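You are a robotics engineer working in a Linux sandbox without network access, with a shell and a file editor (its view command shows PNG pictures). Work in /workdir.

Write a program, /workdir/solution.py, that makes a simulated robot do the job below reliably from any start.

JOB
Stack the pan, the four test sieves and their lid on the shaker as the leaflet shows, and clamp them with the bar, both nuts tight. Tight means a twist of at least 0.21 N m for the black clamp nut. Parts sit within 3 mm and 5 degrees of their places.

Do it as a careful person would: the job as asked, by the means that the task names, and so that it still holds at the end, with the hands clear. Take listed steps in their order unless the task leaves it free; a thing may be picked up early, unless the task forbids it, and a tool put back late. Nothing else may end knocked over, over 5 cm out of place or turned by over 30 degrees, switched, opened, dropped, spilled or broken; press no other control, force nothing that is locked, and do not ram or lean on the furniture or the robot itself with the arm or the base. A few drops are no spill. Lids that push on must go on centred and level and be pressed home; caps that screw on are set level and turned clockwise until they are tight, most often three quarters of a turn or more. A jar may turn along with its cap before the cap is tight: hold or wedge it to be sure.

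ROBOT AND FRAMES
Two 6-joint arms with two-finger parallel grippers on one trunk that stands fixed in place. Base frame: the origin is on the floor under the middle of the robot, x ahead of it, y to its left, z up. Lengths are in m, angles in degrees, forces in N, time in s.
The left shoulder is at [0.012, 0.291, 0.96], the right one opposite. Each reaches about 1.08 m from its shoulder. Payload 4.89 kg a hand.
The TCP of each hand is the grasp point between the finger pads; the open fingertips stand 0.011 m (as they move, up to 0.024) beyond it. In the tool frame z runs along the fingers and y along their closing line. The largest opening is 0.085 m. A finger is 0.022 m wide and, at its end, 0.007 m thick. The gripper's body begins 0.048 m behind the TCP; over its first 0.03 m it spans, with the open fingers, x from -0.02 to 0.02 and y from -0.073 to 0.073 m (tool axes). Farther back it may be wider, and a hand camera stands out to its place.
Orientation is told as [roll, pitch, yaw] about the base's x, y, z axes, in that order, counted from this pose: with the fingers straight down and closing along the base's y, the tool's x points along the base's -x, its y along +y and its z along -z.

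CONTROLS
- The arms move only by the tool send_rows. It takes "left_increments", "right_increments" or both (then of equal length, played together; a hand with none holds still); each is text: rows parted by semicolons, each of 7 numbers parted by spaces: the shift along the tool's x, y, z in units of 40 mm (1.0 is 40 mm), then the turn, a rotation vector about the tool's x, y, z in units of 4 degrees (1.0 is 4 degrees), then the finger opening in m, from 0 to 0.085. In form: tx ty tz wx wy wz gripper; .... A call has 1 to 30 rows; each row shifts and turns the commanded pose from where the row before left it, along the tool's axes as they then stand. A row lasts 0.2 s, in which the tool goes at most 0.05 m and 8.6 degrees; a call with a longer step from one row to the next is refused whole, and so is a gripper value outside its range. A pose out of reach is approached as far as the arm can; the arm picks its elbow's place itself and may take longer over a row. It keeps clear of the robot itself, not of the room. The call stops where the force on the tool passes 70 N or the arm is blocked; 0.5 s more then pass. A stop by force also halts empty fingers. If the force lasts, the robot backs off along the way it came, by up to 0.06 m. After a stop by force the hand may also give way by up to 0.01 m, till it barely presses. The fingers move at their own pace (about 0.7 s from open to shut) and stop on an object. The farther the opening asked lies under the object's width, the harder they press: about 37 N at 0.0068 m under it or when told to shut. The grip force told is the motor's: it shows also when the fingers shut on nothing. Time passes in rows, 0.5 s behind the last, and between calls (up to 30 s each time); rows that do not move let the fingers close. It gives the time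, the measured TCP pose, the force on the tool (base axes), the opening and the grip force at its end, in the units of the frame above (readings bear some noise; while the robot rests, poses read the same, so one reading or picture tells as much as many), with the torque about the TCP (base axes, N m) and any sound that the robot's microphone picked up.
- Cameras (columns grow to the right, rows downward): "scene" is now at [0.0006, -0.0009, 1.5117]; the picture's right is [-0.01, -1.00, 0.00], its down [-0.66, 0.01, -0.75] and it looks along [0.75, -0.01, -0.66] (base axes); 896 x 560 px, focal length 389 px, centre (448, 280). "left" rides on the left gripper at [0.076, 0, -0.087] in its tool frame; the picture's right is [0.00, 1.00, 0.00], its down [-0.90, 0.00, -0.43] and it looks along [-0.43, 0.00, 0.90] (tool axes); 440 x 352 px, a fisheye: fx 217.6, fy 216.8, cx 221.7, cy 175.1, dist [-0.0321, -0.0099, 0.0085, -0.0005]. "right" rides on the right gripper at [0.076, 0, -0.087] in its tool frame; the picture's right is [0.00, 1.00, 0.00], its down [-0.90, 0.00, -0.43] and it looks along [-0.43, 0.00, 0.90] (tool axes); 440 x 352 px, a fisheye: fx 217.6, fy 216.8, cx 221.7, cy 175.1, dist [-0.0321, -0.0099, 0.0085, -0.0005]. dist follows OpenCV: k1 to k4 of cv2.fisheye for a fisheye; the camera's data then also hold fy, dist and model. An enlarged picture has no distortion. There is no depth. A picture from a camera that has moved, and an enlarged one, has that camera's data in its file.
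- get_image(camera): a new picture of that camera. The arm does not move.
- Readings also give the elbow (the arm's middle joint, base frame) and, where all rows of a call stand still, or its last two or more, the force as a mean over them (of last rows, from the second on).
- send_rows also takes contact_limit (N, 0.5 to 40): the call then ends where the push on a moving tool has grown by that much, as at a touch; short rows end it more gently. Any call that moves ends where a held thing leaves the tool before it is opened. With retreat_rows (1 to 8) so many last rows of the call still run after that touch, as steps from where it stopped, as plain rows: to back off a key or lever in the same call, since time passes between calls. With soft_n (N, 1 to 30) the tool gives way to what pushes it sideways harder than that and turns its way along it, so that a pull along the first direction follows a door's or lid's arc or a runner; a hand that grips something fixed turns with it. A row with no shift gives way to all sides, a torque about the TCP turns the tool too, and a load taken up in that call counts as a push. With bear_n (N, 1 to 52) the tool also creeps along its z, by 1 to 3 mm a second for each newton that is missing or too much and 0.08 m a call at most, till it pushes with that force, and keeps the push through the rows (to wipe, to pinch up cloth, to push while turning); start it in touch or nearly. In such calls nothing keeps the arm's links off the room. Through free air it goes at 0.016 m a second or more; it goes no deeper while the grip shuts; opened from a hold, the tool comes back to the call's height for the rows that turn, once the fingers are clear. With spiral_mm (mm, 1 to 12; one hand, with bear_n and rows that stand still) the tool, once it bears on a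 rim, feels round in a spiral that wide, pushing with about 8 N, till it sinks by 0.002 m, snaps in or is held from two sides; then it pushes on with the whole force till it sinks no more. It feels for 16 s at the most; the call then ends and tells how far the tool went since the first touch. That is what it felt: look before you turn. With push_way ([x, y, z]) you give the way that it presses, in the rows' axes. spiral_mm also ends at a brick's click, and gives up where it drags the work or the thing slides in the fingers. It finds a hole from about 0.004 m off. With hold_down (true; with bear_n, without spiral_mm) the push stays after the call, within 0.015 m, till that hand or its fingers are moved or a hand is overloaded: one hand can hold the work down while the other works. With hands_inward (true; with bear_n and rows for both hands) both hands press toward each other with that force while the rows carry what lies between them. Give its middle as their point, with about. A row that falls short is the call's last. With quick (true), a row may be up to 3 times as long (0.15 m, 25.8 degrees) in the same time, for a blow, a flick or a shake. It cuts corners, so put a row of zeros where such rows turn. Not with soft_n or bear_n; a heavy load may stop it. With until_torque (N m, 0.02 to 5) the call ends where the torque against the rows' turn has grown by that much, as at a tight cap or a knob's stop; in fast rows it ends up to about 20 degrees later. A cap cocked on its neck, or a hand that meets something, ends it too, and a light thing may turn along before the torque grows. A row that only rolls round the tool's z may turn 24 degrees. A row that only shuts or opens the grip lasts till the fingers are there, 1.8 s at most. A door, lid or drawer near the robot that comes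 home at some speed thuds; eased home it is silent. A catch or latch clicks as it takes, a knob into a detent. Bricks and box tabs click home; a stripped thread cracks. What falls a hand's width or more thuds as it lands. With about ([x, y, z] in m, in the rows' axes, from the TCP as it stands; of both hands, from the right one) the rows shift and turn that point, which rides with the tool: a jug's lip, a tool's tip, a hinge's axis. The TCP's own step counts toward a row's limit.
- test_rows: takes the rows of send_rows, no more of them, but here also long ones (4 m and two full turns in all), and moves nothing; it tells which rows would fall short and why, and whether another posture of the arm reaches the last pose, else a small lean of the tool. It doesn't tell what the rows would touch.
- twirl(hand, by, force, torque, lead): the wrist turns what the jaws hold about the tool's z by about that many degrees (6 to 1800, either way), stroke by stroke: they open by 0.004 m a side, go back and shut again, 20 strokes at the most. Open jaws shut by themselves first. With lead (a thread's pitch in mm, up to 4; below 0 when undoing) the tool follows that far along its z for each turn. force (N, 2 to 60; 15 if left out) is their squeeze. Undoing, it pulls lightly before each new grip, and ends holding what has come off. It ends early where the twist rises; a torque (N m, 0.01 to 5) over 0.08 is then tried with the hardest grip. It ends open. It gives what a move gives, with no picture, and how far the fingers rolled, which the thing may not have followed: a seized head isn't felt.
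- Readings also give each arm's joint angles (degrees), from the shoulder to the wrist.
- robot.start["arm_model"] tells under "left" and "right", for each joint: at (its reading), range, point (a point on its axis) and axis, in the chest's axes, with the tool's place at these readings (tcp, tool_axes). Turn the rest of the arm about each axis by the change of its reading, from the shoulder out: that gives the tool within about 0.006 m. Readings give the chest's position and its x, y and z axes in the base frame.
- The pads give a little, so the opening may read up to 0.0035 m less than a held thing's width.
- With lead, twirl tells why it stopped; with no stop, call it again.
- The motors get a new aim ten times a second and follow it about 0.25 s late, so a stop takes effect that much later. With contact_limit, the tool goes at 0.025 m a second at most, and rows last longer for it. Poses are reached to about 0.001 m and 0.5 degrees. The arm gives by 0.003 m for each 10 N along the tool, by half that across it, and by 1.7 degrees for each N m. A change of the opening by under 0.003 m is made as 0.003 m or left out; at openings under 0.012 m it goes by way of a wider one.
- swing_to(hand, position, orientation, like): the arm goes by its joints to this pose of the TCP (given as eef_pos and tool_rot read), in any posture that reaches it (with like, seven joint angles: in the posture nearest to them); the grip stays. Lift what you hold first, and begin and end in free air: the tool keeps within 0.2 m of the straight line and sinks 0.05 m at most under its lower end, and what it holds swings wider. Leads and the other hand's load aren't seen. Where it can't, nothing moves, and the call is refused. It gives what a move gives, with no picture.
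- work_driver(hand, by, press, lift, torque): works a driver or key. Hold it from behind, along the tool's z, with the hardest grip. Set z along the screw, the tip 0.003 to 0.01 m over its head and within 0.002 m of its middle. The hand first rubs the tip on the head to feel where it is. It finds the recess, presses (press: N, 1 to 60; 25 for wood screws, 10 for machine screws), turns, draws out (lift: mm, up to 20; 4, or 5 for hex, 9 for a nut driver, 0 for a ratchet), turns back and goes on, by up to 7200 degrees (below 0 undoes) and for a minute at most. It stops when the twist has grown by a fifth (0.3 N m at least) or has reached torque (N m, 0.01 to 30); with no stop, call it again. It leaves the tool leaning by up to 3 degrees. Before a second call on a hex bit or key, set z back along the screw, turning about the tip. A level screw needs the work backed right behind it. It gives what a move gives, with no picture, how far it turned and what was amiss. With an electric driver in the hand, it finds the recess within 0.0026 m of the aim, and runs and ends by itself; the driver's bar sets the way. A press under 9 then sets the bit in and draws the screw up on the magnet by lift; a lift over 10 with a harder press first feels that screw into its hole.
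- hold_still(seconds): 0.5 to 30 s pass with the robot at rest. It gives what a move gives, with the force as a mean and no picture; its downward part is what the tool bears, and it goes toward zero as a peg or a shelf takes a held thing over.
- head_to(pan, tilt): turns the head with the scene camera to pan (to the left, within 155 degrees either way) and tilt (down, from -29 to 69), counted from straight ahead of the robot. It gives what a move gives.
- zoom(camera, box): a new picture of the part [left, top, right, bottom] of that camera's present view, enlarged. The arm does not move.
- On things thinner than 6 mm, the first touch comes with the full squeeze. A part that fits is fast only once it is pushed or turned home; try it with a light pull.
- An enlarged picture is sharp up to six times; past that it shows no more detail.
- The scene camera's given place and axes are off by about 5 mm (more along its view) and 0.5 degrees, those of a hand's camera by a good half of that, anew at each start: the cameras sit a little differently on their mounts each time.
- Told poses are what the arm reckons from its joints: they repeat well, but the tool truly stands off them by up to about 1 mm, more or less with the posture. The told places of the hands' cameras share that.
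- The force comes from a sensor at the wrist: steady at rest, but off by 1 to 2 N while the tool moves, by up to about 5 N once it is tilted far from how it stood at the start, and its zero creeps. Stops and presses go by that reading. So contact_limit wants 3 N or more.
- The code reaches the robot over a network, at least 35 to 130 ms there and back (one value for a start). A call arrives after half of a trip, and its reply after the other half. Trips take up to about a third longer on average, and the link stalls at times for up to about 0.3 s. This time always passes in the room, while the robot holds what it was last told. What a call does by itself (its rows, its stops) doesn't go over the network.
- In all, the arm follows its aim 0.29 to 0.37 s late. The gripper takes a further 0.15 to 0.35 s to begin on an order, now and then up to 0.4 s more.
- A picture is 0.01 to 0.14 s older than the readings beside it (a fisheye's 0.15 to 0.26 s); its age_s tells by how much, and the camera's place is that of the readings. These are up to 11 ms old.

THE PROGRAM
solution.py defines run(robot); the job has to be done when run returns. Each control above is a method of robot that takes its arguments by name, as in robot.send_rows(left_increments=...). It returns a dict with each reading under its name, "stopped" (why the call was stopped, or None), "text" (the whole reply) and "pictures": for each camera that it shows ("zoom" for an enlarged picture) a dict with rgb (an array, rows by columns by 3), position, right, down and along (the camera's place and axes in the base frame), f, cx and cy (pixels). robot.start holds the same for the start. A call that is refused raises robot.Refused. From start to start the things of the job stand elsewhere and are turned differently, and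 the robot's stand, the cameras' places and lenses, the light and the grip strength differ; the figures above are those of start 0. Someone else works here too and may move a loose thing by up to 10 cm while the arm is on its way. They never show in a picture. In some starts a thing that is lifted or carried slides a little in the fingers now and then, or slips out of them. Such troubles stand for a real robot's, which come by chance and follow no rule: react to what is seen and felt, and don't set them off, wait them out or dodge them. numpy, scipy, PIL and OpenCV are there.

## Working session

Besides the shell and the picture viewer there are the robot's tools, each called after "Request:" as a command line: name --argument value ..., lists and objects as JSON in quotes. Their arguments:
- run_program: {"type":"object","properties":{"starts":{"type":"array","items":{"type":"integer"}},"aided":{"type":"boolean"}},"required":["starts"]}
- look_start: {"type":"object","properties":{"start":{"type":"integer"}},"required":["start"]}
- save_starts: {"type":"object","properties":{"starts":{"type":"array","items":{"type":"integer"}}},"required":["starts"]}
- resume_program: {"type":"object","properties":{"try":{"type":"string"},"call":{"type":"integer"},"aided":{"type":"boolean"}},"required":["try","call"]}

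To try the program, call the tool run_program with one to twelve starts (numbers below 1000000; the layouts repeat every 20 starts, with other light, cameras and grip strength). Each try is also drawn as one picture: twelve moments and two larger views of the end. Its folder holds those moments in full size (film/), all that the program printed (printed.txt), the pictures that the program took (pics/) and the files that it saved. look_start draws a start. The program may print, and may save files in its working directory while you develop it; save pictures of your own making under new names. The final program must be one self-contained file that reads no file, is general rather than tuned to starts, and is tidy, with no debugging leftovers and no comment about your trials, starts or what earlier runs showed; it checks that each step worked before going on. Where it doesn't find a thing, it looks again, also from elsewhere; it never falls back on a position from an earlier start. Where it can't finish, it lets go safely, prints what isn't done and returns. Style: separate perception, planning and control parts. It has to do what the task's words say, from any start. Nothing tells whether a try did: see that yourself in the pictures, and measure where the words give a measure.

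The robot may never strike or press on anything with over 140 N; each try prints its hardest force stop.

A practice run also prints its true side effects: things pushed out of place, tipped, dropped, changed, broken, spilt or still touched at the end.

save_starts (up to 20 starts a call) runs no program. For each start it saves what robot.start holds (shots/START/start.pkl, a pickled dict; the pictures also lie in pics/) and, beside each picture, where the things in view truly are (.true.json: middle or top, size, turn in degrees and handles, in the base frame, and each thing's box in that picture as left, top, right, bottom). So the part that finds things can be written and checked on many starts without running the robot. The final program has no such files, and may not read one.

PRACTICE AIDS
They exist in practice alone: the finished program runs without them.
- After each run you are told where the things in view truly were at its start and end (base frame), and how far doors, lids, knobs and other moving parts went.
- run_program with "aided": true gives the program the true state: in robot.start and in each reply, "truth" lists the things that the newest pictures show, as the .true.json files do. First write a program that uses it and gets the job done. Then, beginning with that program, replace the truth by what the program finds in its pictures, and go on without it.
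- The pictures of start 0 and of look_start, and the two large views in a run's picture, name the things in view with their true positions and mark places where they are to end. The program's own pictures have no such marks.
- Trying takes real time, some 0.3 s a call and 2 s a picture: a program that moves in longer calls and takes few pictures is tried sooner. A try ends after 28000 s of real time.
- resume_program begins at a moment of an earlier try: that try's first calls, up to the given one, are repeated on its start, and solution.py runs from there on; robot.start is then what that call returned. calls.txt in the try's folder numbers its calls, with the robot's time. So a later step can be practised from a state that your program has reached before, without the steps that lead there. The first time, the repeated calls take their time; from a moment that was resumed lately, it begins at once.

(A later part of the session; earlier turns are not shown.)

```bash
cd /workdir && cat src/e_job.py
```

```text
# ======================================================================================
# The job
# ======================================================================================

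BENCH_MIDDLE, BENCH_HALF = (0.85, 0.03), (0.33, 0.62)
LIKELY_FROM_HEAD, LIKELY_FROM_HAND, WELL_SUPPORTED = 0.75, 0.6, 0.4
RUN_DOWN = dict(zip(NUTS, (THREAD_RUN - 0.0006, THREAD_RUN - 0.0001)))
NEARLY_HOME = THREAD_RUN - 0.0025
ATTEMPTS = 6


@dataclass
class Load:
    """A part in the hand: its pose in the tool frame, and where it was taken from."""

    name: str
    hold: Pose
    origin: Pose


class Bench:
    """What is known of the shaker and the parts."""

    def __init__(self):
        self.shaker = None
        self.loose, self.placed, self.thread_start, self.tight = {}, {}, {}, set()

    def solids(self, handling=None):
        """All obstacles; while a part is handled, the fingers may come close to it and to what bears it."""
        if self.shaker is None:
            return []
        solids = fixed_solids(self.shaker, handling is not None)
        for name, pose in {**self.loose, **self.placed}.items():
            solids += part_solids(name, pose, name == handling or (handling is not None and name in self.placed))
        return solids

    def taken(self, but):
        """Where a part that lies on the bench can't be."""
        others = [part_solids(name, pose)[0] for name, pose in self.loose.items() if name != but]
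        return fixed_solids(self.shaker)[1:] + others

    def resting_height(self, name):
        kind = kind_of(name)
        return self.shaker.position[2] - PLATE_HEIGHT + kind.height + REST_HEIGHT * (kind is BAR)

    def on_bench(self, name, pose):
        return pose.position[2] < self.resting_height(name) + PLATE_HEIGHT / 2

    def seat_of(self, name):
        """A part of the stack goes onto the one beneath it, a trifle nearer to the shaker's axis."""
        seat = self.shaker @ Pose(SEATS[name])
        if name in BENEATH:
            offset = self.placed[BENEATH[name]].position - self.shaker.outward(SEATS[BENEATH[name]])
            seat = seat.shifted(offset - np.clip(offset, -0.0003, 0.0003))
        return seat

    def undone(self):
        return [f"the {name} is not in place" for name in SEATS if name not in self.placed] + [
            f"the {name} is not tight" for name in NUTS if name not in self.tight
        ]


def seated(name, pose, seat):
    play = 1 if kind_of(name) is RING else 2
    x, y, z = seat.inward(pose.position)
    return np.hypot(x, y) < 0.005 and -0.004 < z < 0.0015 * play and pose.lean < 1.5 * play


class Job:
    """The steps of the work. One arm works at a time."""

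    def __init__(self, robot):
        self.robot, self.bench = robot, Bench()
        self.arms = {hand: Arm(robot, hand) for hand in SIDE}
        self.scene = Camera(robot, "scene")
        self.arm, self.load, self.astray = self.arms["left"], None, set()

    # ---- the arms ----

    def park(self, arm):
        goal = Pose(np.array([0.5, 0.58 * SIDE[arm.name], 1.12]), FINGERS_DOWN)
        if np.linalg.norm(arm.aim.position - goal.position) > 0.02:
            arm.travel(goal, self.bench.solids())

    def park_both(self):
        for arm in sorted(self.arms.values(), key=lambda arm: arm is not self.arm):
            self.park(arm)

    def send(self, hand, goal, opening):
        """Bring an empty hand to goal, with the other out of its way."""
        for arm in self.arms.values():
            if arm.name != hand:
                self.park(arm)
        self.arm = self.arms[hand]
        self.arm.opening = opening
        self.arm.travel(goal, self.bench.solids())

    # ---- looking ----

    def bench_from_head(self):
        self.park_both()
        self.scene.wide()
        corners = np.array([(x, y, 0) for x in (-0.9, 0.9) for y in (-0.05, 0.9)])
        middle = np.array([*BENCH_MIDDLE, BENCH_HEIGHT])
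        views = [self.scene.enlarged(middle + corners * (*BENCH_HALF, 0) * (1, side, 1)) for side in (1, -1)]
        return Overhead(views, BENCH_MIDDLE, BENCH_HALF)

    def find_shaker(self):
        for pan, tilt in ((0, 42), (12, 48), (-12, 36)):
            self.robot.head_to(pan=pan, tilt=tilt)
            pose, likeness = self.bench_from_head().find("shaker", BENCH_HEIGHT + PLATE_HEIGHT)
            if likeness > LIKELY_FROM_HEAD:
                self.bench.shaker = pose
                return
        raise Trouble("the shaker is not to be seen")

    def calibrate(self):
        """Look at the empty shaker from all round, to find it and how each hand's camera sits on its mount."""
        box = [(x, y, 0) for x in (-0.08, 0.08) for y in (-0.11, 0.11)] + [(0, y, ROD_LENGTH) for y in (-0.09, 0.09)]
        bench = self.bench
        from_head = bench.shaker
        for hand, arm in self.arms.items():
            views = []
            for yaw, tilt in ((80, -15), (20, 25), (-30, 10), (-90, 18)):
                target = bench.shaker.position + 0.03 * Z
                self.send(hand, viewpoint(hand, target, yaw * SIDE[hand], tilt, 0.33, bench.solids()), FULLY_OPEN)
                if bench.shaker is from_head:
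                    bench.shaker = Overhead([arm.wide()], target[:2], (0.16, 0.19)).find("shaker", from_head.position[2])[0]
                views.append(arm.enlarged(bench.shaker.outward(box)))
            freedom = [0.003, 0.003, 0.0003, 0, 0, 1]
            fit = fit_outline(views, shaker_outline, bench.shaker, freedom, [0.003] * 3 + [0.3] * 3)
            if fit.support < WELL_SUPPORTED:
                raise Trouble(f"the {hand} camera does not make out the shaker")
            arm.mount = fit.mount
            if hand == "left":
                bench.shaker = fit.pose
            else:
                arm.rebase(bench.shaker.position - fit.pose.position)
        self.scene.bias = self.scene.bias + (bench.shaker.position - from_head.position) * [1, 1, 0]

    def survey(self):
        """Find from the head what is still to be placed."""
        bench, overhead = self.bench, self.bench_from_head()
        known, bench.loose = bench.loose, {}
        for name in SEARCH_ORDER:
            if name not in bench.placed:
                pose, likeness = overhead.find(name, bench.resting_height(name), bench.taken(name))
                if likeness > LIKELY_FROM_HEAD:
                    bench.loose[name] = pose
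        nuts = [name for name in NUTS if name in bench.loose]
        bench.loose.update(zip(nuts, sorted((bench.loose[name] for name in nuts), key=lambda pose: -pose.position[1])))
        bench.loose = {**known, **bench.loose}

    def measure(self, name, pose, *freedom, fitter=fit_part):
        """The pose of a part that lies near pose, from a close look."""
        kind = kind_of(name)
        fit = fitter(self.arm.close_view(name, pose), kind, pose, *freedom)
        if fit.support < kind.least_support:
            raise Trouble(f"the {name} is not where it was expected")
        return fit.pose

    def sight(self, name, near):
        """Look with the working hand for a loose part round the pose near."""
        bench, overhead = self.bench, Overhead([self.arm.wide()], near.position[:2], (0.22, 0.22))
        on_bench = bench.on_bench(name, near)
        if on_bench:
            pose, likeness = overhead.find(name, bench.resting_height(name), bench.taken(name), favour=0.2)
        else:
            pose, likeness = overhead.find(name, near.position[2], within=0.04, favour=0.1)
        if likeness < LIKELY_FROM_HAND:
            raise Trouble(f"the {name} is not where it was")
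        rise = 0.001 if on_bench and name != "bar" else 0.005
        bench.loose[name] = self.measure(name, pose, 0.0025, 0 if on_bench else 3, rise)

    def places_to_search(self, name):
        """Where a part was last, then where the head sees it, then all over the bench."""
        bench = self.bench
        seat, height = bench.seat_of(name).position, bench.resting_height(name)
        last = bench.loose.pop(name).position if name in bench.loose else np.array([*BENCH_MIDDLE, 0])
        if np.linalg.norm(last - seat) < 0.1:
            yield seat
        yield np.array([*last[:2], height])
        self.survey()
        if name in bench.loose:
            yield bench.loose.pop(name).position
        spots = [np.array([x, y, height]) for x in (0.7, 0.95) for y in (-0.45, -0.2, 0.25, 0.5)]
        yield from sorted(spots, key=lambda spot: np.linalg.norm(spot - last))

    def search(self, name):
        for place in self.places_to_search(name):
            try:
                self.send(*lookout(place, self.bench.solids()), FULLY_OPEN)
                self.sight(name, Pose(place))
                return
            except Trouble:
                continue
        raise Trouble(f"the {name} is nowhere to be seen")

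    def sight_seat(self, name, grip):
        """Measure a seat from where the part will be held over it: the camera's errors then cancel."""
        bench, kind = self.bench, kind_of(name)
        seat = spun(bench.seat_of(name), grip.seat_yaw)
        if not bench.on_bench(name, bench.loose[name]):
            return seat
        self.send(grip.hand, (seat @ grip.grasp).shifted(kind.hover * Z), kind.opening)
        if name in BENEATH:
            beneath = BENEATH[name]
            bench.placed[beneath] = self.measure(beneath, bench.placed[beneath], 0.0015, 0.5)
            return spun(bench.seat_of(name), grip.seat_yaw)
        if kind is RING:
            outline, marks, size = shaker_outline, [0 * Z], 0.08
        else:
            sides = (1, -1) if kind is BAR else (np.sign(SEATS[name][1]),)
            outline, marks, size = rod_tips_outline, [side * ROD_OFFSET * Y + ROD_LENGTH * Z for side in sides], 0.02
        views = [self.arm.enlarged(bench.shaker.outward(mark + size * spokes(16))) for mark in marks]
        freedom = [0.0012, 0.0012, 0.0003 if kind is NUT else 0.001, 0, 0, 0.3 * (kind is BAR)]
        fit = fit_outline(views, outline, bench.shaker, freedom)
        return fit.pose @ bench.shaker.inverse() @ seat if fit.support > WELL_SUPPORTED else seat

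    # ---- moving parts ----

    def approach(self, name):
        """Bring a hand over a loose part; give the part's pose, the hand's pose on it, and the seat."""
        bench, kind = self.bench, kind_of(name)
        sighted_for = seat = None
        for _ in range(4):
            before = bench.loose[name]
            grip = plan_grip(name, before, bench.seat_of(name), bench.solids(name))
            if sighted_for != (grip.hand, grip.seat_yaw, *grip.grasp.position):
                sighted_for, seat = (grip.hand, grip.seat_yaw, *grip.grasp.position), self.sight_seat(name, grip)
            self.send(grip.hand, (spun(before, grip.pick_yaw) @ grip.grasp).shifted(APPROACH * Z), kind.opening)
            self.sight(name, before)
            part = bench.loose[name]
            turn = wrapped(part.yaw - grip.pick_yaw, 180) if kind is BAR else 0
            part = spun(part, grip.pick_yaw + turn)
            goal = part @ grip.grasp
            clear = np.isfinite(strain_of(grip.hand, [goal], bench.solids(name), kind.opening)[0])
            if clear and abs(turn) < 8 and np.linalg.norm(part.position - before.position) < 0.012:
                return part, goal, seat
        raise Trouble(f"the {name} does not stay put")

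    def pick(self, name, part, goal):
        arm = self.arm
        stopped = arm.straight(goal.shifted(0.033 * Z), step=0.008, rest=0, contact_limit=6)
        if stopped or arm.straight(goal, step=0.005, contact_limit=6):
            raise Trouble(f"the fingers met something on their way to the {name}")
        arm.set_opening(0)
        if not arm.holds(kind_of(name)):
            raise Trouble(f"the fingers missed the {name}")
        self.load = Load(name, arm.pose.inverse() @ part, part)
        del self.bench.loose[name]
        arm.straight(goal.shifted(APPROACH * Z), step=0.012)
        self.check_load()

    def check_load(self):
        """See that the part is still held, and how it sits in the fingers; give its pose."""
        arm, load = self.arm, self.load
        if not arm.holds(kind_of(load.name)):
            raise Trouble(f"the {load.name} has slipped out of the fingers")
        pose = self.measure(load.name, arm.pose @ load.hold, fitter=fit_held_part)
        load.hold = arm.pose.inverse() @ pose
        return pose

    def carry(self, place, height):
        """Bring the held part to height over place."""
        load = self.load
        goal = (place @ load.hold.inverse()).shifted(height * Z)
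        self.arm.travel(goal, self.bench.solids(), load_balls(load.name, load.hold))

    def lower(self, name, seat):
        """Lower the held part till it rests; while it catches on an edge, try again a little aside."""
        arm, hover = self.arm, kind_of(name).hover
        for offset in FEELING_ROUND:
            self.check_load()
            goal = seat.shifted(offset) @ self.load.hold.inverse()
            arm.straight(goal.shifted((hover - 0.004) * Z), step=0.002, turn=1)
            arm.straight(goal.shifted(-0.003 * Z), step=0.002, contact_limit=8)
            if seated(name, self.check_load(), seat):
                return
            arm.straight(goal.shifted(hover * Z), step=0.004)
        raise Trouble(f"the {name} does not go into its seat")

    def release(self):
        """Let go of the held part and draw the hand up; the part counts as loose."""
        arm, load, self.load = self.arm, self.load, None
        self.bench.loose[load.name] = arm.pose @ load.hold
        arm.set_opening(kind_of(load.name).opening)
        arm.rise(APPROACH, rest=2)

    def install(self, name):
        """Bring a part to its seat."""
        bench = self.bench
        if name in self.astray or name not in bench.loose:
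            self.search(name)
        self.astray.add(name)
        seat = bench.seat_of(name)
        if not seated(name, bench.loose[name], seat):
            part, goal, seat = self.approach(name)
            self.pick(name, part, goal)
            self.carry(seat, kind_of(name).hover)
            self.lower(name, seat)
            if name == "bar":
                self.arm.work_down()
            self.release()
            bench.loose[name] = self.measure(name, bench.loose[name], 0.001, 2, 0.002)
            if not seated(name, bench.loose[name], seat):
                raise Trouble(f"the {name} did not stay in its seat")
        pose = bench.loose.pop(name)
        bench.placed[name] = Pose(np.array([*pose.position[:2], bench.seat_of(name).position[2]])) if name in NUTS else pose

    def withdraw(self, name):
        """After a mishap: set down what is held, open the fingers and draw the hand up."""
        arm, load = self.arm, self.load
        if load:
            if arm.holds(kind_of(name)):
                with suppress(Trouble):
                    arm.rise(0.02)
                    self.carry(load.origin, APPROACH)
            if arm.holds(kind_of(name)):
                drop = (arm.pose @ load.hold).position[2] - self.bench.resting_height(name) + 0.005
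                arm.straight(arm.aim.shifted(-drop * Z), step=0.004, contact_limit=8)
            self.release()
        elif name:
            arm.set_opening(max(arm.opening, kind_of(name).opening))
            arm.rise(0.03)

    # ---- the clamp ----

    @contextmanager
    def spanner_on(self, name):
        """Put a hand round a nut that is on its rod, and take it away afterwards."""
        bench = self.bench
        strokes = plan_strokes(bench.placed[name], bench.solids(name))
        spanner = Spanner(self.arms[strokes.hand], bench.placed[name], strokes)
        self.send(strokes.hand, spanner.pose_at(0).shifted(0.03 * Z), Spanner.OPEN)
        if self.arm.straight(spanner.pose_at(0), step=0.005, contact_limit=8):
            raise Trouble(f"the fingers met something on their way to the {name}")
        try:
            yield spanner
        finally:
            bench.placed[name] = Pose(spanner.centre)
        self.arm.rise(0.03, rest=2)

    def descent(self, name, spanner):
        """How far a nut has come down its thread, by comparing with the first look at it."""
        spanner.swing(0)
        height = self.measure(name, Pose(spanner.centre), 0.001, 0, 0.002).position[2]
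        return self.bench.thread_start.setdefault(name, height) - height

    def run_down(self, name):
        """Screw a nut down till it is just short of the bar: one nut alone would tip the bar."""
        with self.spanner_on(name) as spanner:
            descent = self.descent(name, spanner)
            for _ in range(2):
                if RUN_DOWN[name] - descent > 0.0008:
                    spanner.centre[2] = self.bench.seat_of(name).position[2] - descent
                    spanner.run_down(RUN_DOWN[name] - descent)
                    descent = self.descent(name, spanner)
            if descent < NEARLY_HOME:
                raise Trouble(f"the {name} does not run down its thread")

    def tighten(self, name):
        self.bench.tight.discard(name)
        with self.spanner_on(name) as spanner:
            twist = spanner.tighten()
            if twist < 1.05 * TIGHT:
                raise Trouble(f"the {name} stands a twist of only {twist:.2f} N m")
            if self.descent(name, spanner) < NEARLY_HOME:
                raise Trouble(f"the {name} stands too high")
        self.bench.tight.add(name)
        print(f"the {name} stands a twist of {twist:.2f} N m")

    # ---- the whole ----

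    def attempt(self, step, name=None):
        """Do a step; after a mishap, withdraw and do it again."""
        for _ in range(ATTEMPTS):
            try:
                return step(name) if name else step()
            except (Trouble, self.robot.Refused) as trouble:
                print(f"{trouble}; trying again")
                self.withdraw(name)
        raise Trouble(f"{ATTEMPTS} attempts have failed")

    def do(self):
        for step in (self.find_shaker, self.calibrate, self.survey):
            self.attempt(step)
        for name in SEATS:
            self.attempt(self.install, name)
            if name in NUTS:
                self.attempt(self.run_down, name)
        for name in (*NUTS, NUTS[0]):
            self.attempt(self.tighten, name)


def run(robot):
    job = Job(robot)
    for part_of_job in (job.do, job.park_both):
        try:
            part_of_job()
        except (Trouble, robot.Refused) as trouble:
            print(f"Giving up: {trouble}")
    print("; ".join(job.bench.undone()) or "The stack is clamped.")
```

```bash
cd /workdir && cat dev/hist.py dev/jolt.py dev/short.py dev/build.sh dev/dbg.py; for s in 39 37 40; do echo "=== $s"; python3 dev/hist.py 023_start$s; done
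```

```text
import pickle,glob,re,sys
for run in sorted(glob.glob('/workdir/runs/%s*'%sys.argv[1])):
  last=None;print(run)
  for f in sorted(glob.glob(run+'/v*_*0.pk'),key=lambda f:int(re.search(r'/v(\d+)_',f).group(1))):
    d=pickle.load(open(f,'rb'));now=dict(last or {})
    for t in d['truth'] or []:
        x,y,z=t['centre']
        if abs(x-.875)<.01 and abs(y-.05)<.01: now[t['name'].split()[-1 if t['name'].split()[0] in('steel','sieve','clamp') else 0]]=(round((x-.875)*1e3),round((y-.05)*1e3),round(z*1e3))
    if now!=last and now: print(' ',f.split('/')[-1][:8],' '.join('%s%s'%(k[:3],str(v).replace(' ','')) for k,v in now.items()))
    last=now
import pickle,glob,re,sys
for pat in sys.argv[1:]:
 for run in sorted(glob.glob('/workdir/runs/%s*'%pat)):
  last={};print(run[-12:]);steps=[(int(m.group(2)),m.group(1)) for m in re.finditer(r'== (.*) from call (\d+)',open(run+'/log.txt').read())];prev=0
  for f in sorted(glob.glob(run+'/v*_*0.pk'),key=lambda f:int(re.search(r'/v(\d+)_',f).group(1))):
    d=pickle.load(open(f,'rb'));n=int(re.search(r'/v(\d+)_',f).group(1));ch=[]
    for t in d['truth'] or []:
        x,y,z=t['centre'];k=t['name'].split()[-1 if t['name'].split()[0] in('steel','sieve','clamp') else 0]
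        if abs(x-.875)<.01 and abs(y-.05)<.01 and k!='bar':
            v=(round((x-.875)*1e3),round((y-.05)*1e3),round(t['yaw']))
            if k in last and abs(last[k][1]-z)<.002 and last[k][0]!=v: ch.append('%s%s'%(k[:3],str(tuple(a-b for a,b in zip(v,last[k][0]))).replace(' ','')))
            last[k]=(v,z)
    if ch: print('  %d-%d'%(prev,n),[s for c,s in steps if c<n][-1],'open' if d['opening']>.02 else 'held',*ch)
    prev=n

Job.run_down=Job.tighten=lambda s,n:None
#!/bin/bash
cd /workdir
if [ -z "$1" ]; then cat src/*.py > solution.py; else cat src/*.py dev/dbg.py "$@" > solution.py; fi
python3 -c "compile(open('solution.py').read(),'solution.py','exec')"


import pickle as _pk, time as _time, traceback as _tb, builtins as _bi
from PIL import Image as _Im
np.set_printoptions(precision=4,suppress=True,linewidth=200)
_log=open('log.txt','w');_N=[0];SAVE=True;_SPY=[None]
def say(*a): _bi.print(*[np.round(x,2) if isinstance(x,np.ndarray) and np.abs(x).max()>2 else x for x in a],file=_log,flush=True)
def print(*a): say('PRINT',_N[0],*a);_bi.print(*a)
class Spy:
    def __init__(s,r): s.r=r;s.start=r.start;s.Refused=r.Refused;s.truth=r.start.get('truth');s.last=None;_SPY[0]=s
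    def __getattr__(s,name):
        def call(**kw):
            _N[0]+=1;t=getattr(s.r,name)(**kw)
            if t.get('truth') is not None: s.truth=t['truth']
            if name in('send_rows','hold_still','twirl'):
                h='left' if 'left_increments' in kw else 'right' if 'right_increments' in kw else kw.get('hand',s.last or 'left');s.last=h
                rows=kw.get(h+'_increments','');o={k:v for k,v in kw.items() if 'increments' not in k}
                say(' #%d %.1f %s %s n%d'%(_N[0],t['clock'],name[:4],h[0],len(rows.split(';'))),o or '',t[h+'_eef_pos'],t[h+'_tool_rot'],'F',t[h+'_force'],'T',t[h+'_torque'],'w',t[h+'_width'],t[h+'_grip_force'],
                    ' | '.join(l[:300] for l in t['text'].split('\n') if not l.startswith(('left','right','chest','head','clock'))))
            return t
        return call
def flat(p): return p and (p.position,p.axes)
def keep(view,name,**extra):
    _Im.fromarray(view.picture['rgb']).save(name+'.png')
    _pk.dump(dict(picture={k:v for k,v in view.picture.items() if k!='rgb'},camera=flat(view.camera),hand=flat(view.hand),opening=view.opening,truth=_SPY[0].truth,**extra),open(name+'.pk','wb'))
def near_truth(p,key):
    T=[t for t in _SPY[0].truth or [] if any(k in t['name'] for k in dict(rin=('test sieve','pan'),lid=('lid',),bar=('clamp bar',),nut=('nut',)).get(key,()))]
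    top=lambda t:np.array([*t['centre'][:2],t['foot_top_z'][1]-(.024 if key=='lid' else 0)])
    if not T: return ''
    t=min(T,key=lambda t:np.linalg.norm(top(t)-p.position));return 'err %s tilt %s'%(np.round((p.position-top(t))*1000,1),t.get('tilt'))
_fit=fit_outline;_QUIET=False
def fit_outline(views,outline_from,pose,freedom,*a):
    r=_fit(views,outline_from,pose,freedom,*a)
    if _QUIET: return r
    nm=getattr(outline_from,'__name__','x')[:3]
    say('  fit',_N[0],nm,'at',r.pose.position,'d',np.round((r.pose.position-pose.position)*1000,1),np.round(turn_of(r.pose.axes@pose.axes.T),1),'lean %.1f sup %.2f'%(r.pose.lean,r.support),*((r.mount.position*1000,turn_of(r.mount.axes)) if a else ()),near_truth(r.pose,nm))
    if SAVE:
        for i,v in enumerate(views): keep(v,'v%03d_%s%d'%(_N[0],nm,i),start=flat(pose),fit=flat(r.pose),freedom=freedom)
    return r
_find=Overhead.find
def _f(s,name,height,*a,**k):
    r=_find(s,name,height,*a,**k);say('  find',_N[0],name,r[0].position,'%.0f'%r[0].yaw,'like %.2f'%r[1])
    if SAVE:
        for i,v in enumerate(s.views): keep(v,'v%03d_find%d'%(_N[0],i))
    return r
Overhead.find=_f
_pg=plan_grip
def plan_grip(name,*a,**k):
    g=_pg(name,*a,**k);say('PLAN',name,g.hand,'cost %.2f'%g.cost,'tool',np.round(tool_angles((turned(g.pick_yaw*Z)@g.grasp.axes))),np.round(tool_angles((turned(g.seat_yaw*Z)@g.grasp.axes))));return g
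_ps=plan_strokes
def plan_strokes(*a):
    g=_ps(*a);say('STROKES',g.hand,g.middle,g.half,'cost %.1f'%g.cost,np.round(tool_angles(g.grasp.axes)));return g
_seated=seated
def seated(name,pose,seat):
    r=_seated(name,pose,seat)
    if np.linalg.norm(pose.position-seat.position)<.05: say('SEAT',_N[0],name,np.round(seat.inward(pose.position)*1000,1),'lean %.1f'%pose.lean,r)
    return r
_TW=[];_tw=Spanner.twist.fget
def _twist(s): r=_tw(s);_TW.append(r);return r
Spanner.twist=property(_twist)
_hs=Spanner.hard_stroke
def _hard(s):
    _TW.clear();r=_hs(s);say('HARD',_N[0],np.round(_TW,2),'%.2f'%r);return r
Spanner.hard_stroke=_hard
_de=Job.descent
def _descent(s,name,sp):
    r=_de(s,name,sp);say('DESCENT',_N[0],name,'%.2f'%(r*1000));return r
Job.descent=_descent
_fh=fit_held_part
def _held(view,kind,pose):
    global _QUIET
    _QUIET=True;r=_fh(view,kind,pose);_QUIET=False;nm=OUTLINES[kind].__name__[:3]
    say('  held',_N[0],nm,'at',r.pose.position,'d',np.round((r.pose.position-pose.position)*1000,1),np.round(turn_of(r.pose.axes@pose.axes.T),1),'lean %.1f sup %.2f'%(r.pose.lean,r.support),near_truth(r.pose,nm))
    if SAVE: keep(view,'v%03d_%s0'%(_N[0],nm),start=flat(pose),fit=flat(r.pose),freedom=None)
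    return r
fit_held_part=_held
def _state(s):
    b=s.bench
    return dict(shaker=flat(b.shaker),loose={k:flat(v) for k,v in b.loose.items()},placed={k:flat(v) for k,v in b.placed.items()},cams={c.name:(flat(c.mount),c.bias) for c in (*s.arms.values(),s.scene)},opening={h:a.opening for h,a in s.arms.items()},call=_N[0],arm=s.arm.name,astray=s.astray,thread=b.thread_start)
Job.state=_state
def restored(robot,st):
    pics={}
    for c in('left','right','scene'): pics.update(robot.get_image(camera=c)['pictures'])
    robot.start['pictures']=pics
    j=Job(Spy(robot));b=j.bench;b.shaker=Pose(*st['shaker']);b.loose={k:Pose(*v) for k,v in st['loose'].items()};b.placed={k:Pose(*v) for k,v in st['placed'].items()}
    for h,a in j.arms.items(): a.mount=Pose(*st['cams'][h][0]);a.rebase(st['cams'][h][1]);a.opening=st['opening'][h]
    j.scene.bias=st['cams']['scene'][1];j.arm=j.arms[st['arm']];j.astray=st['astray'];b.thread_start=st.get('thread',{});return j
_att=Job.attempt
def _attempt(s,step,*a):
    say('==',step.__name__,*a,'from call',_N[0])
    if s.bench.shaker: _pk.dump(s.state(),open('state_%03d.pk'%_N[0],'wb'))
    r=_att(s,step,*a)
    if step.__name__=='survey': keep(s.scene.enlarged(np.array([(1.2,y,z) for y in(0.02,.48) for z in(.74,1.02)])),'leaflet')
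    return r
Job.attempt=_attempt
_run=run
def run(robot):
    try: _run(Spy(robot))
    except Exception: say(_tb.format_exc());_bi.print(_tb.format_exc()[-300:])
=== 39
/workdir/runs/023_start39
  v041_rin pan(1,0,829)
  v044_rin pan(1,0,810)
  v059_rin pan(1,0,810) blu(1,0,854)
  v062_rin pan(1,0,810) blu(2,0,835)
  v078_rin pan(1,0,810) blu(2,0,835) gre(2,-1,879)
  v081_rin pan(1,0,810) blu(2,0,835) gre(2,-1,860)
  v100_rin pan(1,0,810) blu(2,0,835) gre(2,-1,860) yel(2,0,904)
  v103_rin pan(1,0,810) blu(2,0,835) gre(2,-1,860) yel(3,0,885)
  v118_rin pan(1,0,810) blu(2,0,835) gre(2,-1,860) yel(3,0,885) red(3,0,930)
  v121_rin pan(1,0,810) blu(2,0,835) gre(2,-1,860) yel(3,0,885) red(4,0,910)
  v137_lid pan(1,0,810) blu(2,0,835) gre(2,-1,860) yel(3,0,885) red(4,0,910) lid(5,0,956)
  v140_lid pan(1,0,810) blu(2,0,835) gre(2,-1,860) yel(3,0,885) red(4,0,910) lid(4,0,936)
  v157_bar pan(1,0,810) blu(2,0,835) gre(2,-1,860) yel(3,0,885) red(4,0,910) lid(4,0,936) bar(-1,2,976)
  v160_bar pan(1,0,810) blu(2,0,835) gre(2,-1,860) yel(3,0,885) red(4,0,910) lid(4,0,936) bar(1,1,935)
=== 37
/workdir/runs/023_start37
  v041_rin pan(1,0,830)
  v044_rin pan(1,0,810)
  v047_rin pan(1,1,810)
  v059_rin pan(1,1,810) blu(2,0,853)
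  v062_rin pan(1,1,810) blu(2,0,835)
  v078_rin pan(1,1,810) blu(2,0,835) gre(3,2,880)
  v081_rin pan(1,1,810) blu(2,1,835) gre(2,2,860)
  v084_rin pan(1,1,810) blu(2,1,835) gre(1,2,860)
  v097_rin pan(1,1,810) blu(2,1,835) gre(1,2,860) yel(1,1,904)
  v100_rin pan(1,1,810) blu(2,1,835) gre(1,2,860) yel(2,2,885)
  v115_rin pan(1,1,810) blu(2,1,835) gre(1,2,860) yel(2,2,885) red(2,2,929)
  v118_rin pan(1,1,810) blu(2,1,835) gre(1,2,860) yel(2,2,885) red(3,2,910)
  v121_rin pan(1,1,810) blu(2,1,835) gre(1,2,860) yel(2,2,885) red(2,2,910)
  v134_lid pan(1,1,810) blu(2,1,835) gre(1,2,860) yel(2,2,885) red(2,2,910) lid(2,3,957)
  v137_lid pan(1,1,810) blu(2,1,835) gre(1,2,860) yel(2,2,885) red(2,2,910) lid(3,3,936)
  v154_bar pan(1,1,810) blu(2,1,835) gre(1,2,860) yel(2,2,885) red(2,2,910) lid(3,3,936) bar(0,2,971)
  v157_bar pan(1,1,810) blu(2,1,835) gre(1,2,860) yel(2,2,885) red(2,2,910) lid(3,3,936) bar(1,1,935)
  v161_bar pan(1,1,810) blu(2,1,835) gre(1,2,860) yel(2,2,885) red(2,2,910) lid(3,3,936) bar(1,1,934)
=== 40
/workdir/runs/023_start40
  v041_rin pan(1,-1,828)
  v044_rin pan(1,-1,810)
  v060_rin pan(1,-1,810) blu(1,-2,854)
  v063_rin pan(1,-1,810) blu(2,-1,835)
  v079_rin pan(1,-1,810) blu(2,-1,835) gre(3,-1,879)
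  v082_rin pan(1,-1,810) blu(2,-1,835) gre(3,-1,860)
  v085_rin pan(1,-1,810) blu(2,-1,835) gre(3,-2,860)
  v098_rin pan(1,-1,810) blu(2,-1,835) gre(3,-2,860) yel(3,-2,904)
  v101_rin pan(1,-1,810) blu(2,-1,835) gre(3,-2,860) yel(3,-2,885)
  v116_rin pan(1,-1,810) blu(2,-1,835) gre(3,-2,860) yel(3,-2,885) red(2,-2,928)
  v119_rin pan(1,-1,810) blu(2,-1,835) gre(3,-2,860) yel(3,-2,885) red(3,-1,910)
  v135_lid pan(1,-1,810) blu(2,-1,835) gre(3,-2,860) yel(3,-2,885) red(3,-1,910) lid(3,0,957)
  v138_lid pan(1,-1,810) blu(2,-1,835) gre(3,-2,860) yel(3,-2,885) red(3,-1,910) lid(4,0,936)
  v141_lid pan(1,-1,810) blu(2,-1,835) gre(3,-2,860) yel(3,-2,885) red(3,-1,910) lid(4,-1,936)
  v155_bar pan(1,-1,810) blu(2,-1,835) gre(3,-2,860) yel(3,-2,885) red(3,-1,910) lid(4,-1,936) bar(0,1,977)
  v158_bar pan(1,-1,810) blu(2,-1,835) gre(3,-2,860) yel(3,-2,885) red(3,-1,910) lid(3,-1,936) bar(1,0,935)
  v162_bar pan(1,-1,810) blu(2,-1,835) gre(3,-2,860) yel(3,-2,885) red(3,-1,910) lid(3,0,936) bar(0,1,934)
```

```bash
cd /workdir && grep -v "^ #" runs/023_start39/log.txt | cut -c1-200 | head -120
```

```text
== find_shaker from call 0
  find 6 shaker [0.9085 0.0655 0.7925] -0 like 0.99
== calibrate from call 6
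  find 8 shaker [0.8745 0.0525 0.7925] -0 like 0.64
  fit 15 sha at [0.8757 0.0519 0.7927] d [ 1.2 -0.6  0.2] [0.  0.  0.2] lean 0.0 sup 0.81 [-1.61 -1.44 -3.96] [-0.0757 -0.0263  0.0686] 
  fit 24 sha at [0.8754 0.0489 0.7931] d [-0.3 -3.   0.5] [ 0.   0.  -0.3] lean 0.0 sup 0.74 [-1.4026 -1.4336 -1.1525] [-0.0201 -0.2258  0.2591] 
== survey from call 24
  find 28 bar [0.688  0.0745 0.7632] 30 like 0.91
  find 28 blue [0.9175 0.4195 0.7722] -0 like 1.36
  find 28 green [ 0.7975 -0.308   0.7722] -0 like 1.37
  find 28 yellow [0.709  0.4015 0.7722] -0 like 1.61
  find 28 red [0.8485 0.2575 0.7722] -0 like 1.51
  find 28 lid [ 1.021  -0.11    0.7502] -0 like 0.86
  find 28 pan [ 0.7885 -0.1595  0.7722] -0 like 0.95
  find 28 nut left [ 0.646  -0.113   0.7572] -0 like 1.08
  find 28 nut right [0.712  0.2125 0.7572] -0 like 1.07
== install pan from call 29
PLAN pan left cost 0.76 tool [ 0.  5. 82.] [ 0.  5. 82.]
  fit 31 sha at [0.876  0.0514 0.7925] d [ 0.3 -0.5 -0.2] [0. 0. 0.] lean 0.0 sup 0.78 
  find 33 pan [ 0.795  -0.1575  0.7722] -0 like 0.79
  fit 34 rin at [ 0.7973 -0.157   0.7727] d [2.3 0.5 0.5] [0. 0. 0.] lean 0.0 sup 0.87 err [0.3 1.  0.7] tilt 0
  held 39 rin at [ 0.7967 -0.1559  0.8162] d [-0.3  0.5 -1.5] [0. 1. 0.] lean 1.2 sup 0.81 err [ 0.7  1.1 -0.8] tilt 1
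  held 41 rin at [0.8764 0.0516 0.8454] d [ 0.1  0.5 -0.2] [0.1 0.1 0. ] lean 0.4 sup 0.91 err [ 0.4  1.6 -0.6] tilt 0
  held 44 rin at [0.8766 0.051  0.8262] d [-0.1 -0.3 -0. ] [-0.2 -0.1 -0. ] lean 0.2 sup 0.90 err [0.6 1.  0.2] tilt 0
SEAT 44 pan [-0.3 -0.7  0.2] lean 0.2 True
  fit 47 rin at [0.8767 0.051  0.8264] d [0.1 0.  0.2] [-0.1  0.1 -0. ] lean 0.1 sup 0.88 err [0.7 1.  0.4] tilt 0
SEAT 47 pan [-0.3 -0.8  0.4] lean 0.1 True
== install blue from call 47
PLAN blue left cost 0.76 tool [ 0.  5. 82.] [ 0.  5. 82.]
  fit 49 rin at [0.8765 0.0509 0.8265] d [-0.2 -0.2  0.1] [ 0. -0.  0.] lean 0.1 sup 0.90 err [0.5 0.9 0.5] tilt 0
  find 51 blue [0.9165 0.411  0.7722] -0 like 0.98
  fit 52 rin at [0.9164 0.4127 0.7726] d [-0.1  1.7  0.4] [0. 0. 0.] lean 0.0 sup 0.85 err [0.4 1.7 0.6] tilt 0
  held 57 rin at [0.9159 0.4143 0.8179] d [-0.1  1.7  0.4] [ 0.2  0.1 -0. ] lean 0.2 sup 0.84 err [-0.1  1.3  0.9] tilt 0
  held 59 rin at [0.8764 0.0517 0.8706] d [-0.2  0.4 -0.7] [-0.1 -0.1 -0. ] lean 0.3 sup 0.89 err [0.4 1.7 0.6] tilt 0
  held 62 rin at [0.8768 0.0516 0.8517] d [ 0.3 -0.2  0.2] [-0.1 -0.1 -0. ] lean 0.3 sup 0.89 err [-0.2  1.6 -0.3] tilt 0
SEAT 62 blue [ 0.5 -0.6  0.4] lean 0.3 True
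  fit 65 rin at [0.8769 0.0516 0.8514] d [ 0.1  0.1 -0.3] [0.  0.2 0. ] lean 0.1 sup 0.88 err [-0.1  1.6  0.4] tilt 0
SEAT 65 blue [ 0.6 -0.7  0.2] lean 0.1 True
== install green from call 65
PLAN green right cost 1.03 tool [  0.  10. -97.] [  0.  10. -97.]
  fit 68 rin at [0.8768 0.0526 0.8519] d [-0.1  0.9  0.5] [-0.2 -0.1 -0. ] lean 0.2 sup 0.84 err [-0.2  2.6  0.9] tilt 0
  find 70 green [ 0.8055 -0.303   0.7722] -0 like 0.92
  fit 71 rin at [ 0.8062 -0.3025  0.7734] d [0.7 0.5 1.2] [0. 0. 0.] lean 0.0 sup 0.78 err [0.2 2.5 1.4] tilt 0
  held 76 rin at [ 0.8046 -0.3033  0.8174] d [-0.8 -0.9 -0.4] [-0.   0.5  0. ] lean 0.6 sup 0.78 err [0.6 2.7 0.4] tilt 0
  held 78 rin at [0.8765 0.0516 0.8954] d [-0.3 -0.  -0.6] [-0.1 -0.1 -0. ] lean 0.1 sup 0.81 err [-0.5  2.6  0.4] tilt 0
  held 81 rin at [0.877  0.0515 0.8767] d [ 0.2 -0.1 -0. ] [-0.  -0.1  0. ] lean 0.2 sup 0.79 err [-0.   2.5  0.7] tilt 0
SEAT 81 green [0.7 0.5 0.1] lean 0.2 True
  fit 84 rin at [0.8769 0.0517 0.8773] d [-0.1  0.2  0.6] [0.  0.1 0. ] lean 0.2 sup 0.84 err [-0.1  2.7  1.3] tilt 0
SEAT 84 green [0.5 0.4 0.7] lean 0.2 True
== install yellow from call 84
PLAN yellow left cost 0.76 tool [ 0.  5. 53.] [ 0.  5. 53.]
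  fit 87 rin at [0.8771 0.051  0.8766] d [ 0.2 -0.7 -0.6] [0.1 0.1 0. ] lean 0.1 sup 0.90 err [0.1 2.  0.6] tilt 0
  find 89 yellow [0.7185 0.396  0.7722] -0 like 1.14
  fit 90 rin at [0.72   0.3968 0.7725] d [1.5 0.8 0.3] [0. 0. 0.] lean 0.0 sup 0.85 err [0.  1.8 0.5] tilt 0
PLAN yellow left cost 0.76 tool [ 0.  5. 53.] [ 0.  5. 53.]
  find 92 yellow [0.719  0.3973 0.7722] -0 like 1.11
  fit 93 rin at [0.7205 0.397  0.7727] d [ 1.4 -0.2  0.5] [0. 0. 0.] lean 0.0 sup 0.86 err [0.5 2.  0.7] tilt 0
  held 98 rin at [0.7204 0.3988 0.8162] d [ 0.6  1.9 -1.2] [0.7 1.  0. ] lean 1.4 sup 0.83 err [ 0.4  0.8 -0.8] tilt 1
  held 100 rin at [0.8772 0.0515 0.9201] d [-0.  -0.3 -0.1] [-0.   0.2  0. ] lean 0.2 sup 0.90 err [0.2 1.5 0.1] tilt 0
  held 103 rin at [0.8786 0.0514 0.9013] d [ 0.2 -0.  -0.1] [ 0.1 -0.1 -0. ] lean 0.1 sup 0.90 err [0.6 1.4 0.3] tilt 0
SEAT 103 yellow [ 1.2 -1.3 -0.1] lean 0.1 True
  fit 106 rin at [0.8786 0.0515 0.9015] d [0.  0.  0.2] [-0.  0. -0.] lean 0.1 sup 0.89 err [0.6 1.5 0.5] tilt 0
SEAT 106 yellow [ 1.2 -1.3  0.1] lean 0.1 True
== install red from call 106
PLAN red left cost 0.76 tool [ 0.  5. 53.] [ 0.  5. 53.]
  fit 108 rin at [0.8788 0.0513 0.9014] d [ 0.2 -0.2 -0.1] [-0. -0. -0.] lean 0.1 sup 0.90 err [0.8 1.3 0.4] tilt 0
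  find 110 red [0.855  0.2565 0.7722] -0 like 0.98
  fit 111 rin at [0.8559 0.2554 0.7726] d [ 0.9 -1.1  0.4] [0. 0. 0.] lean 0.0 sup 0.87 err [-0.1  1.4  0.6] tilt 0
  held 116 rin at [0.8558 0.258  0.8174] d [ 0.3  2.3 -0.4] [ 0.4  0.1 -0. ] lean 0.5 sup 0.88 err [-0.2  2.   0.4] tilt 0
  held 118 rin at [0.8785 0.052  0.9462] d [-0.1  0.3  0.1] [-0.   0.1  0. ] lean 0.2 sup 0.90 err [0.5 2.  0.2] tilt 0
  held 121 rin at [0.8792 0.052  0.9262] d [ 0.2 -0.3 -0.4] [ 0.1 -0.   0. ] lean 0.1 sup 0.89 err [0.2 2.  0.2] tilt 0
SEAT 121 red [ 0.7 -0.3  0. ] lean 0.1 True
  fit 124 rin at [0.8794 0.0519 0.9264] d [ 0.2 -0.1  0.2] [-0.  0.  0.] lean 0.1 sup 0.88 err [0.4 1.9 0.4] tilt 0
SEAT 124 red [ 0.8 -0.5  0.3] lean 0.1 True
== install lid from call 124
PLAN lid right cost 3.81 tool [  0. -25.  22.] [  0. -25.  22.]
  fit 127 rin at [0.8783 0.0523 0.9269] d [-1.   0.3  0.5] [0. 0. 0.] lean 0.1 sup 0.72 err [-0.7  2.3  0.9] tilt 0
  find 129 lid [ 1.02   -0.108   0.7502] -0 like 1.00
  fit 130 lid at [ 1.0197 -0.1077  0.75  ] d [-0.3  0.3 -0.2] [0. 0. 0.] lean 0.0 sup 0.55 err [-0.3  2.3  0. ] tilt 0
  held 135 lid at [ 1.0199 -0.1086  0.7943] d [ 0.1 -1.3  0. ] [ 0.2 -0.2  0. ] lean 0.3 sup 0.61 err [-0.1  2.4  0.3] tilt 0
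  held 137 lid at [0.8796 0.0523 0.9488] d [-0.  -0.2 -0.1] [-0.1  0.1 -0. ] lean 0.1 sup 0.67 err [-0.4  2.3 -0.2] tilt 0
  held 140 lid at [0.8796 0.0532 0.9289] d [ 1.3  0.7 -0.2] [ 0.  -0.1 -0. ] lean 0.4 sup 0.60 err [ 0.6  3.2 -0.1] tilt 0
SEAT 140 lid [ 1.9  0.5 -0.7] lean 0.4 True
  fit 143 lid at [0.8795 0.053  0.928 ] d [-0.1 -0.2 -0.8] [-0.1  0.1 -0. ] lean 0.2 sup 0.65 err [ 0.5  3.  -1. ] tilt 0
SEAT 143 lid [ 1.7  0.4 -1.6] lean 0.2 True
== install bar from call 143
PLAN bar left cost 2.21 tool [  0. -20. -60.] [ -0. -20. -90.]
  fit 147 rod at [0.8749 0.052  0.7919] d [-0.8  0.1 -0.8] [0. 0. 0.] lean 0.0 sup 0.59 
  find 149 bar [0.6975 0.075  0.7632] 30 like 1.12
  fit 150 bar at [0.6975 0.0752 0.7625] d [-0.   0.2 -0.7] [0. 0. 1.] lean 0.0 sup 0.83 err [ 0.5  1.2 -0.5] tilt 0
  held 155 bar at [0.6986 0.0756 0.8071] d [ 1.3  0.3 -0.5] [-0.4  0.4  0.2] lean 0.6 sup 0.75 err [ 0.6  1.6 -0.9] tilt 0
  held 157 bar at [0.8743 0.0527 0.9804] d [-0.7  0.3 -0. ] [-0.2 -0.6 -0. ] lean 0.7 sup 0.75 err [ 0.3  0.7 -1.6] tilt 1
  held 160 bar at [0.8756 0.0519 0.9388] d [ 0.1 -0.2  0. ] [-0.4  0.3 -0.1] lean 0.5 sup 0.71 err [-0.4  0.9 -1.2] tilt 0
SEAT 160 bar [-0.7  0.1  0.4] lean 0.5 True
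  fit 164 bar at [0.8759 0.0522 0.9384] d [ 0.   0.2 -0.3] [-0.3  1.4 -0.1] lean 1.6 sup 0.68 err [-0.1  1.2 -1.6] tilt 0
SEAT 164 bar [-1.  -0.1 -0. ] lean 1.6 True
== install nut left from call 164
PLAN nut left left cost 0.15 tool [  0.  -5. -53.] [  0.  -5. -53.]
  fit 166 rod at [0.8754 0.0513 0.7922] d [-0.2 -0.6 -0.5] [0. 0. 0.] lean 0.0 sup 0.61 
  find 168 nut left [0.7185 0.2085 0.7572] -0 like 1.31
  fit 169 nut at [0.7193 0.2096 0.7572] d [ 0.8  1.1 -0. ] [0. 0. 0.] lean 0.0 sup 0.70 err [0.3 1.6 0.2] tilt 0
  held 174 nut at [0.7204 0.2107 0.8018] d [ 1.6  1.1 -0.3] [ 0.2 -0.7  0. ] lean 0.7 sup 0.68 err [-0.6  1.7 -0.2] tilt 0
  held 176 nut at [0.8754 0.1244 0.9866] d [-0.1 -0.3  0.1] [-0.1  0.3  0. ] lean 0.2 sup 0.71 err [ 0.4  1.4 -0.4] tilt 1
  held 179 nut at [0.8748 0.1255 0.9634] d [-0.3  0.3 -0.1] [-0.1 -0.2 -0. ] lean 0.3 sup 0.70 err [-0.2  1.5  0.4] tilt 0
SEAT 179 nut left [-0.4 -0.2  0.2] lean 0.3 True
  fit 182 nut at [0.8749 0.1257 0.9636] d [0.1 0.2 0.2] [0.4 0.2 0. ] lean 0.5 sup 0.66 err [-0.1  1.7  0.6] tilt 0
SEAT 182 nut left [-0.5 -0.1  0.4] lean 0.5 True
== <lambda> nut left from call 182
== install nut right from call 182
PLAN nut right right cost 1.03 tool [  0. -15.  53.] [  0. -15.  53.]
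  fit 185 rod at [0.875  0.0525 0.7923] d [-0.7  0.6 -0.3] [0. 0. 0.] lean 0.0 sup 0.68 
  find 187 nut right [ 0.654  -0.1095  0.7572] -0 like 1.18
  fit 188 nut at [ 0.6547 -0.1084  0.758 ] d [0.7 1.1 0.8] [0. 0. 0.] lean 0.0 sup 0.70 err [-0.3  1.6  1. ] tilt 0
  held 193 nut at [ 0.6547 -0.1085  0.8022] d [-0.2 -0.2 -0.2] [ 0.4 -0.5  0. ] lean 0.7 sup 0.73 err [-0.3  1.5  0.2] tilt 0
  held 195 nut at [ 0.8761 -0.0209  0.9863] d [ 0.6  0.5 -0.4] [0.1 0.  0. ] lean 0.2 sup 0.69 err [0.1 2.1 0.3] tilt 0
  held 198 nut at [ 0.8747 -0.0222  0.9641] d [-0.4 -0.3  0.3] [ 0.  -0.2 -0. ] lean 0.5 sup 0.64 err [-0.3  1.8  1.1] tilt 0
SEAT 198 nut right [-0.9 -0.1  0.7] lean 0.5 True
  fit 201 nut at [ 0.875  -0.0222  0.9641] d [0.2 0.  0.1] [-0.5  0.1 -0. ] lean 0.5 sup 0.67 err [-0.   1.8  1.1] tilt 0
SEAT 201 nut right [-0.7 -0.2  0.8] lean 0.5 True
== <lambda> nut right from call 201
```

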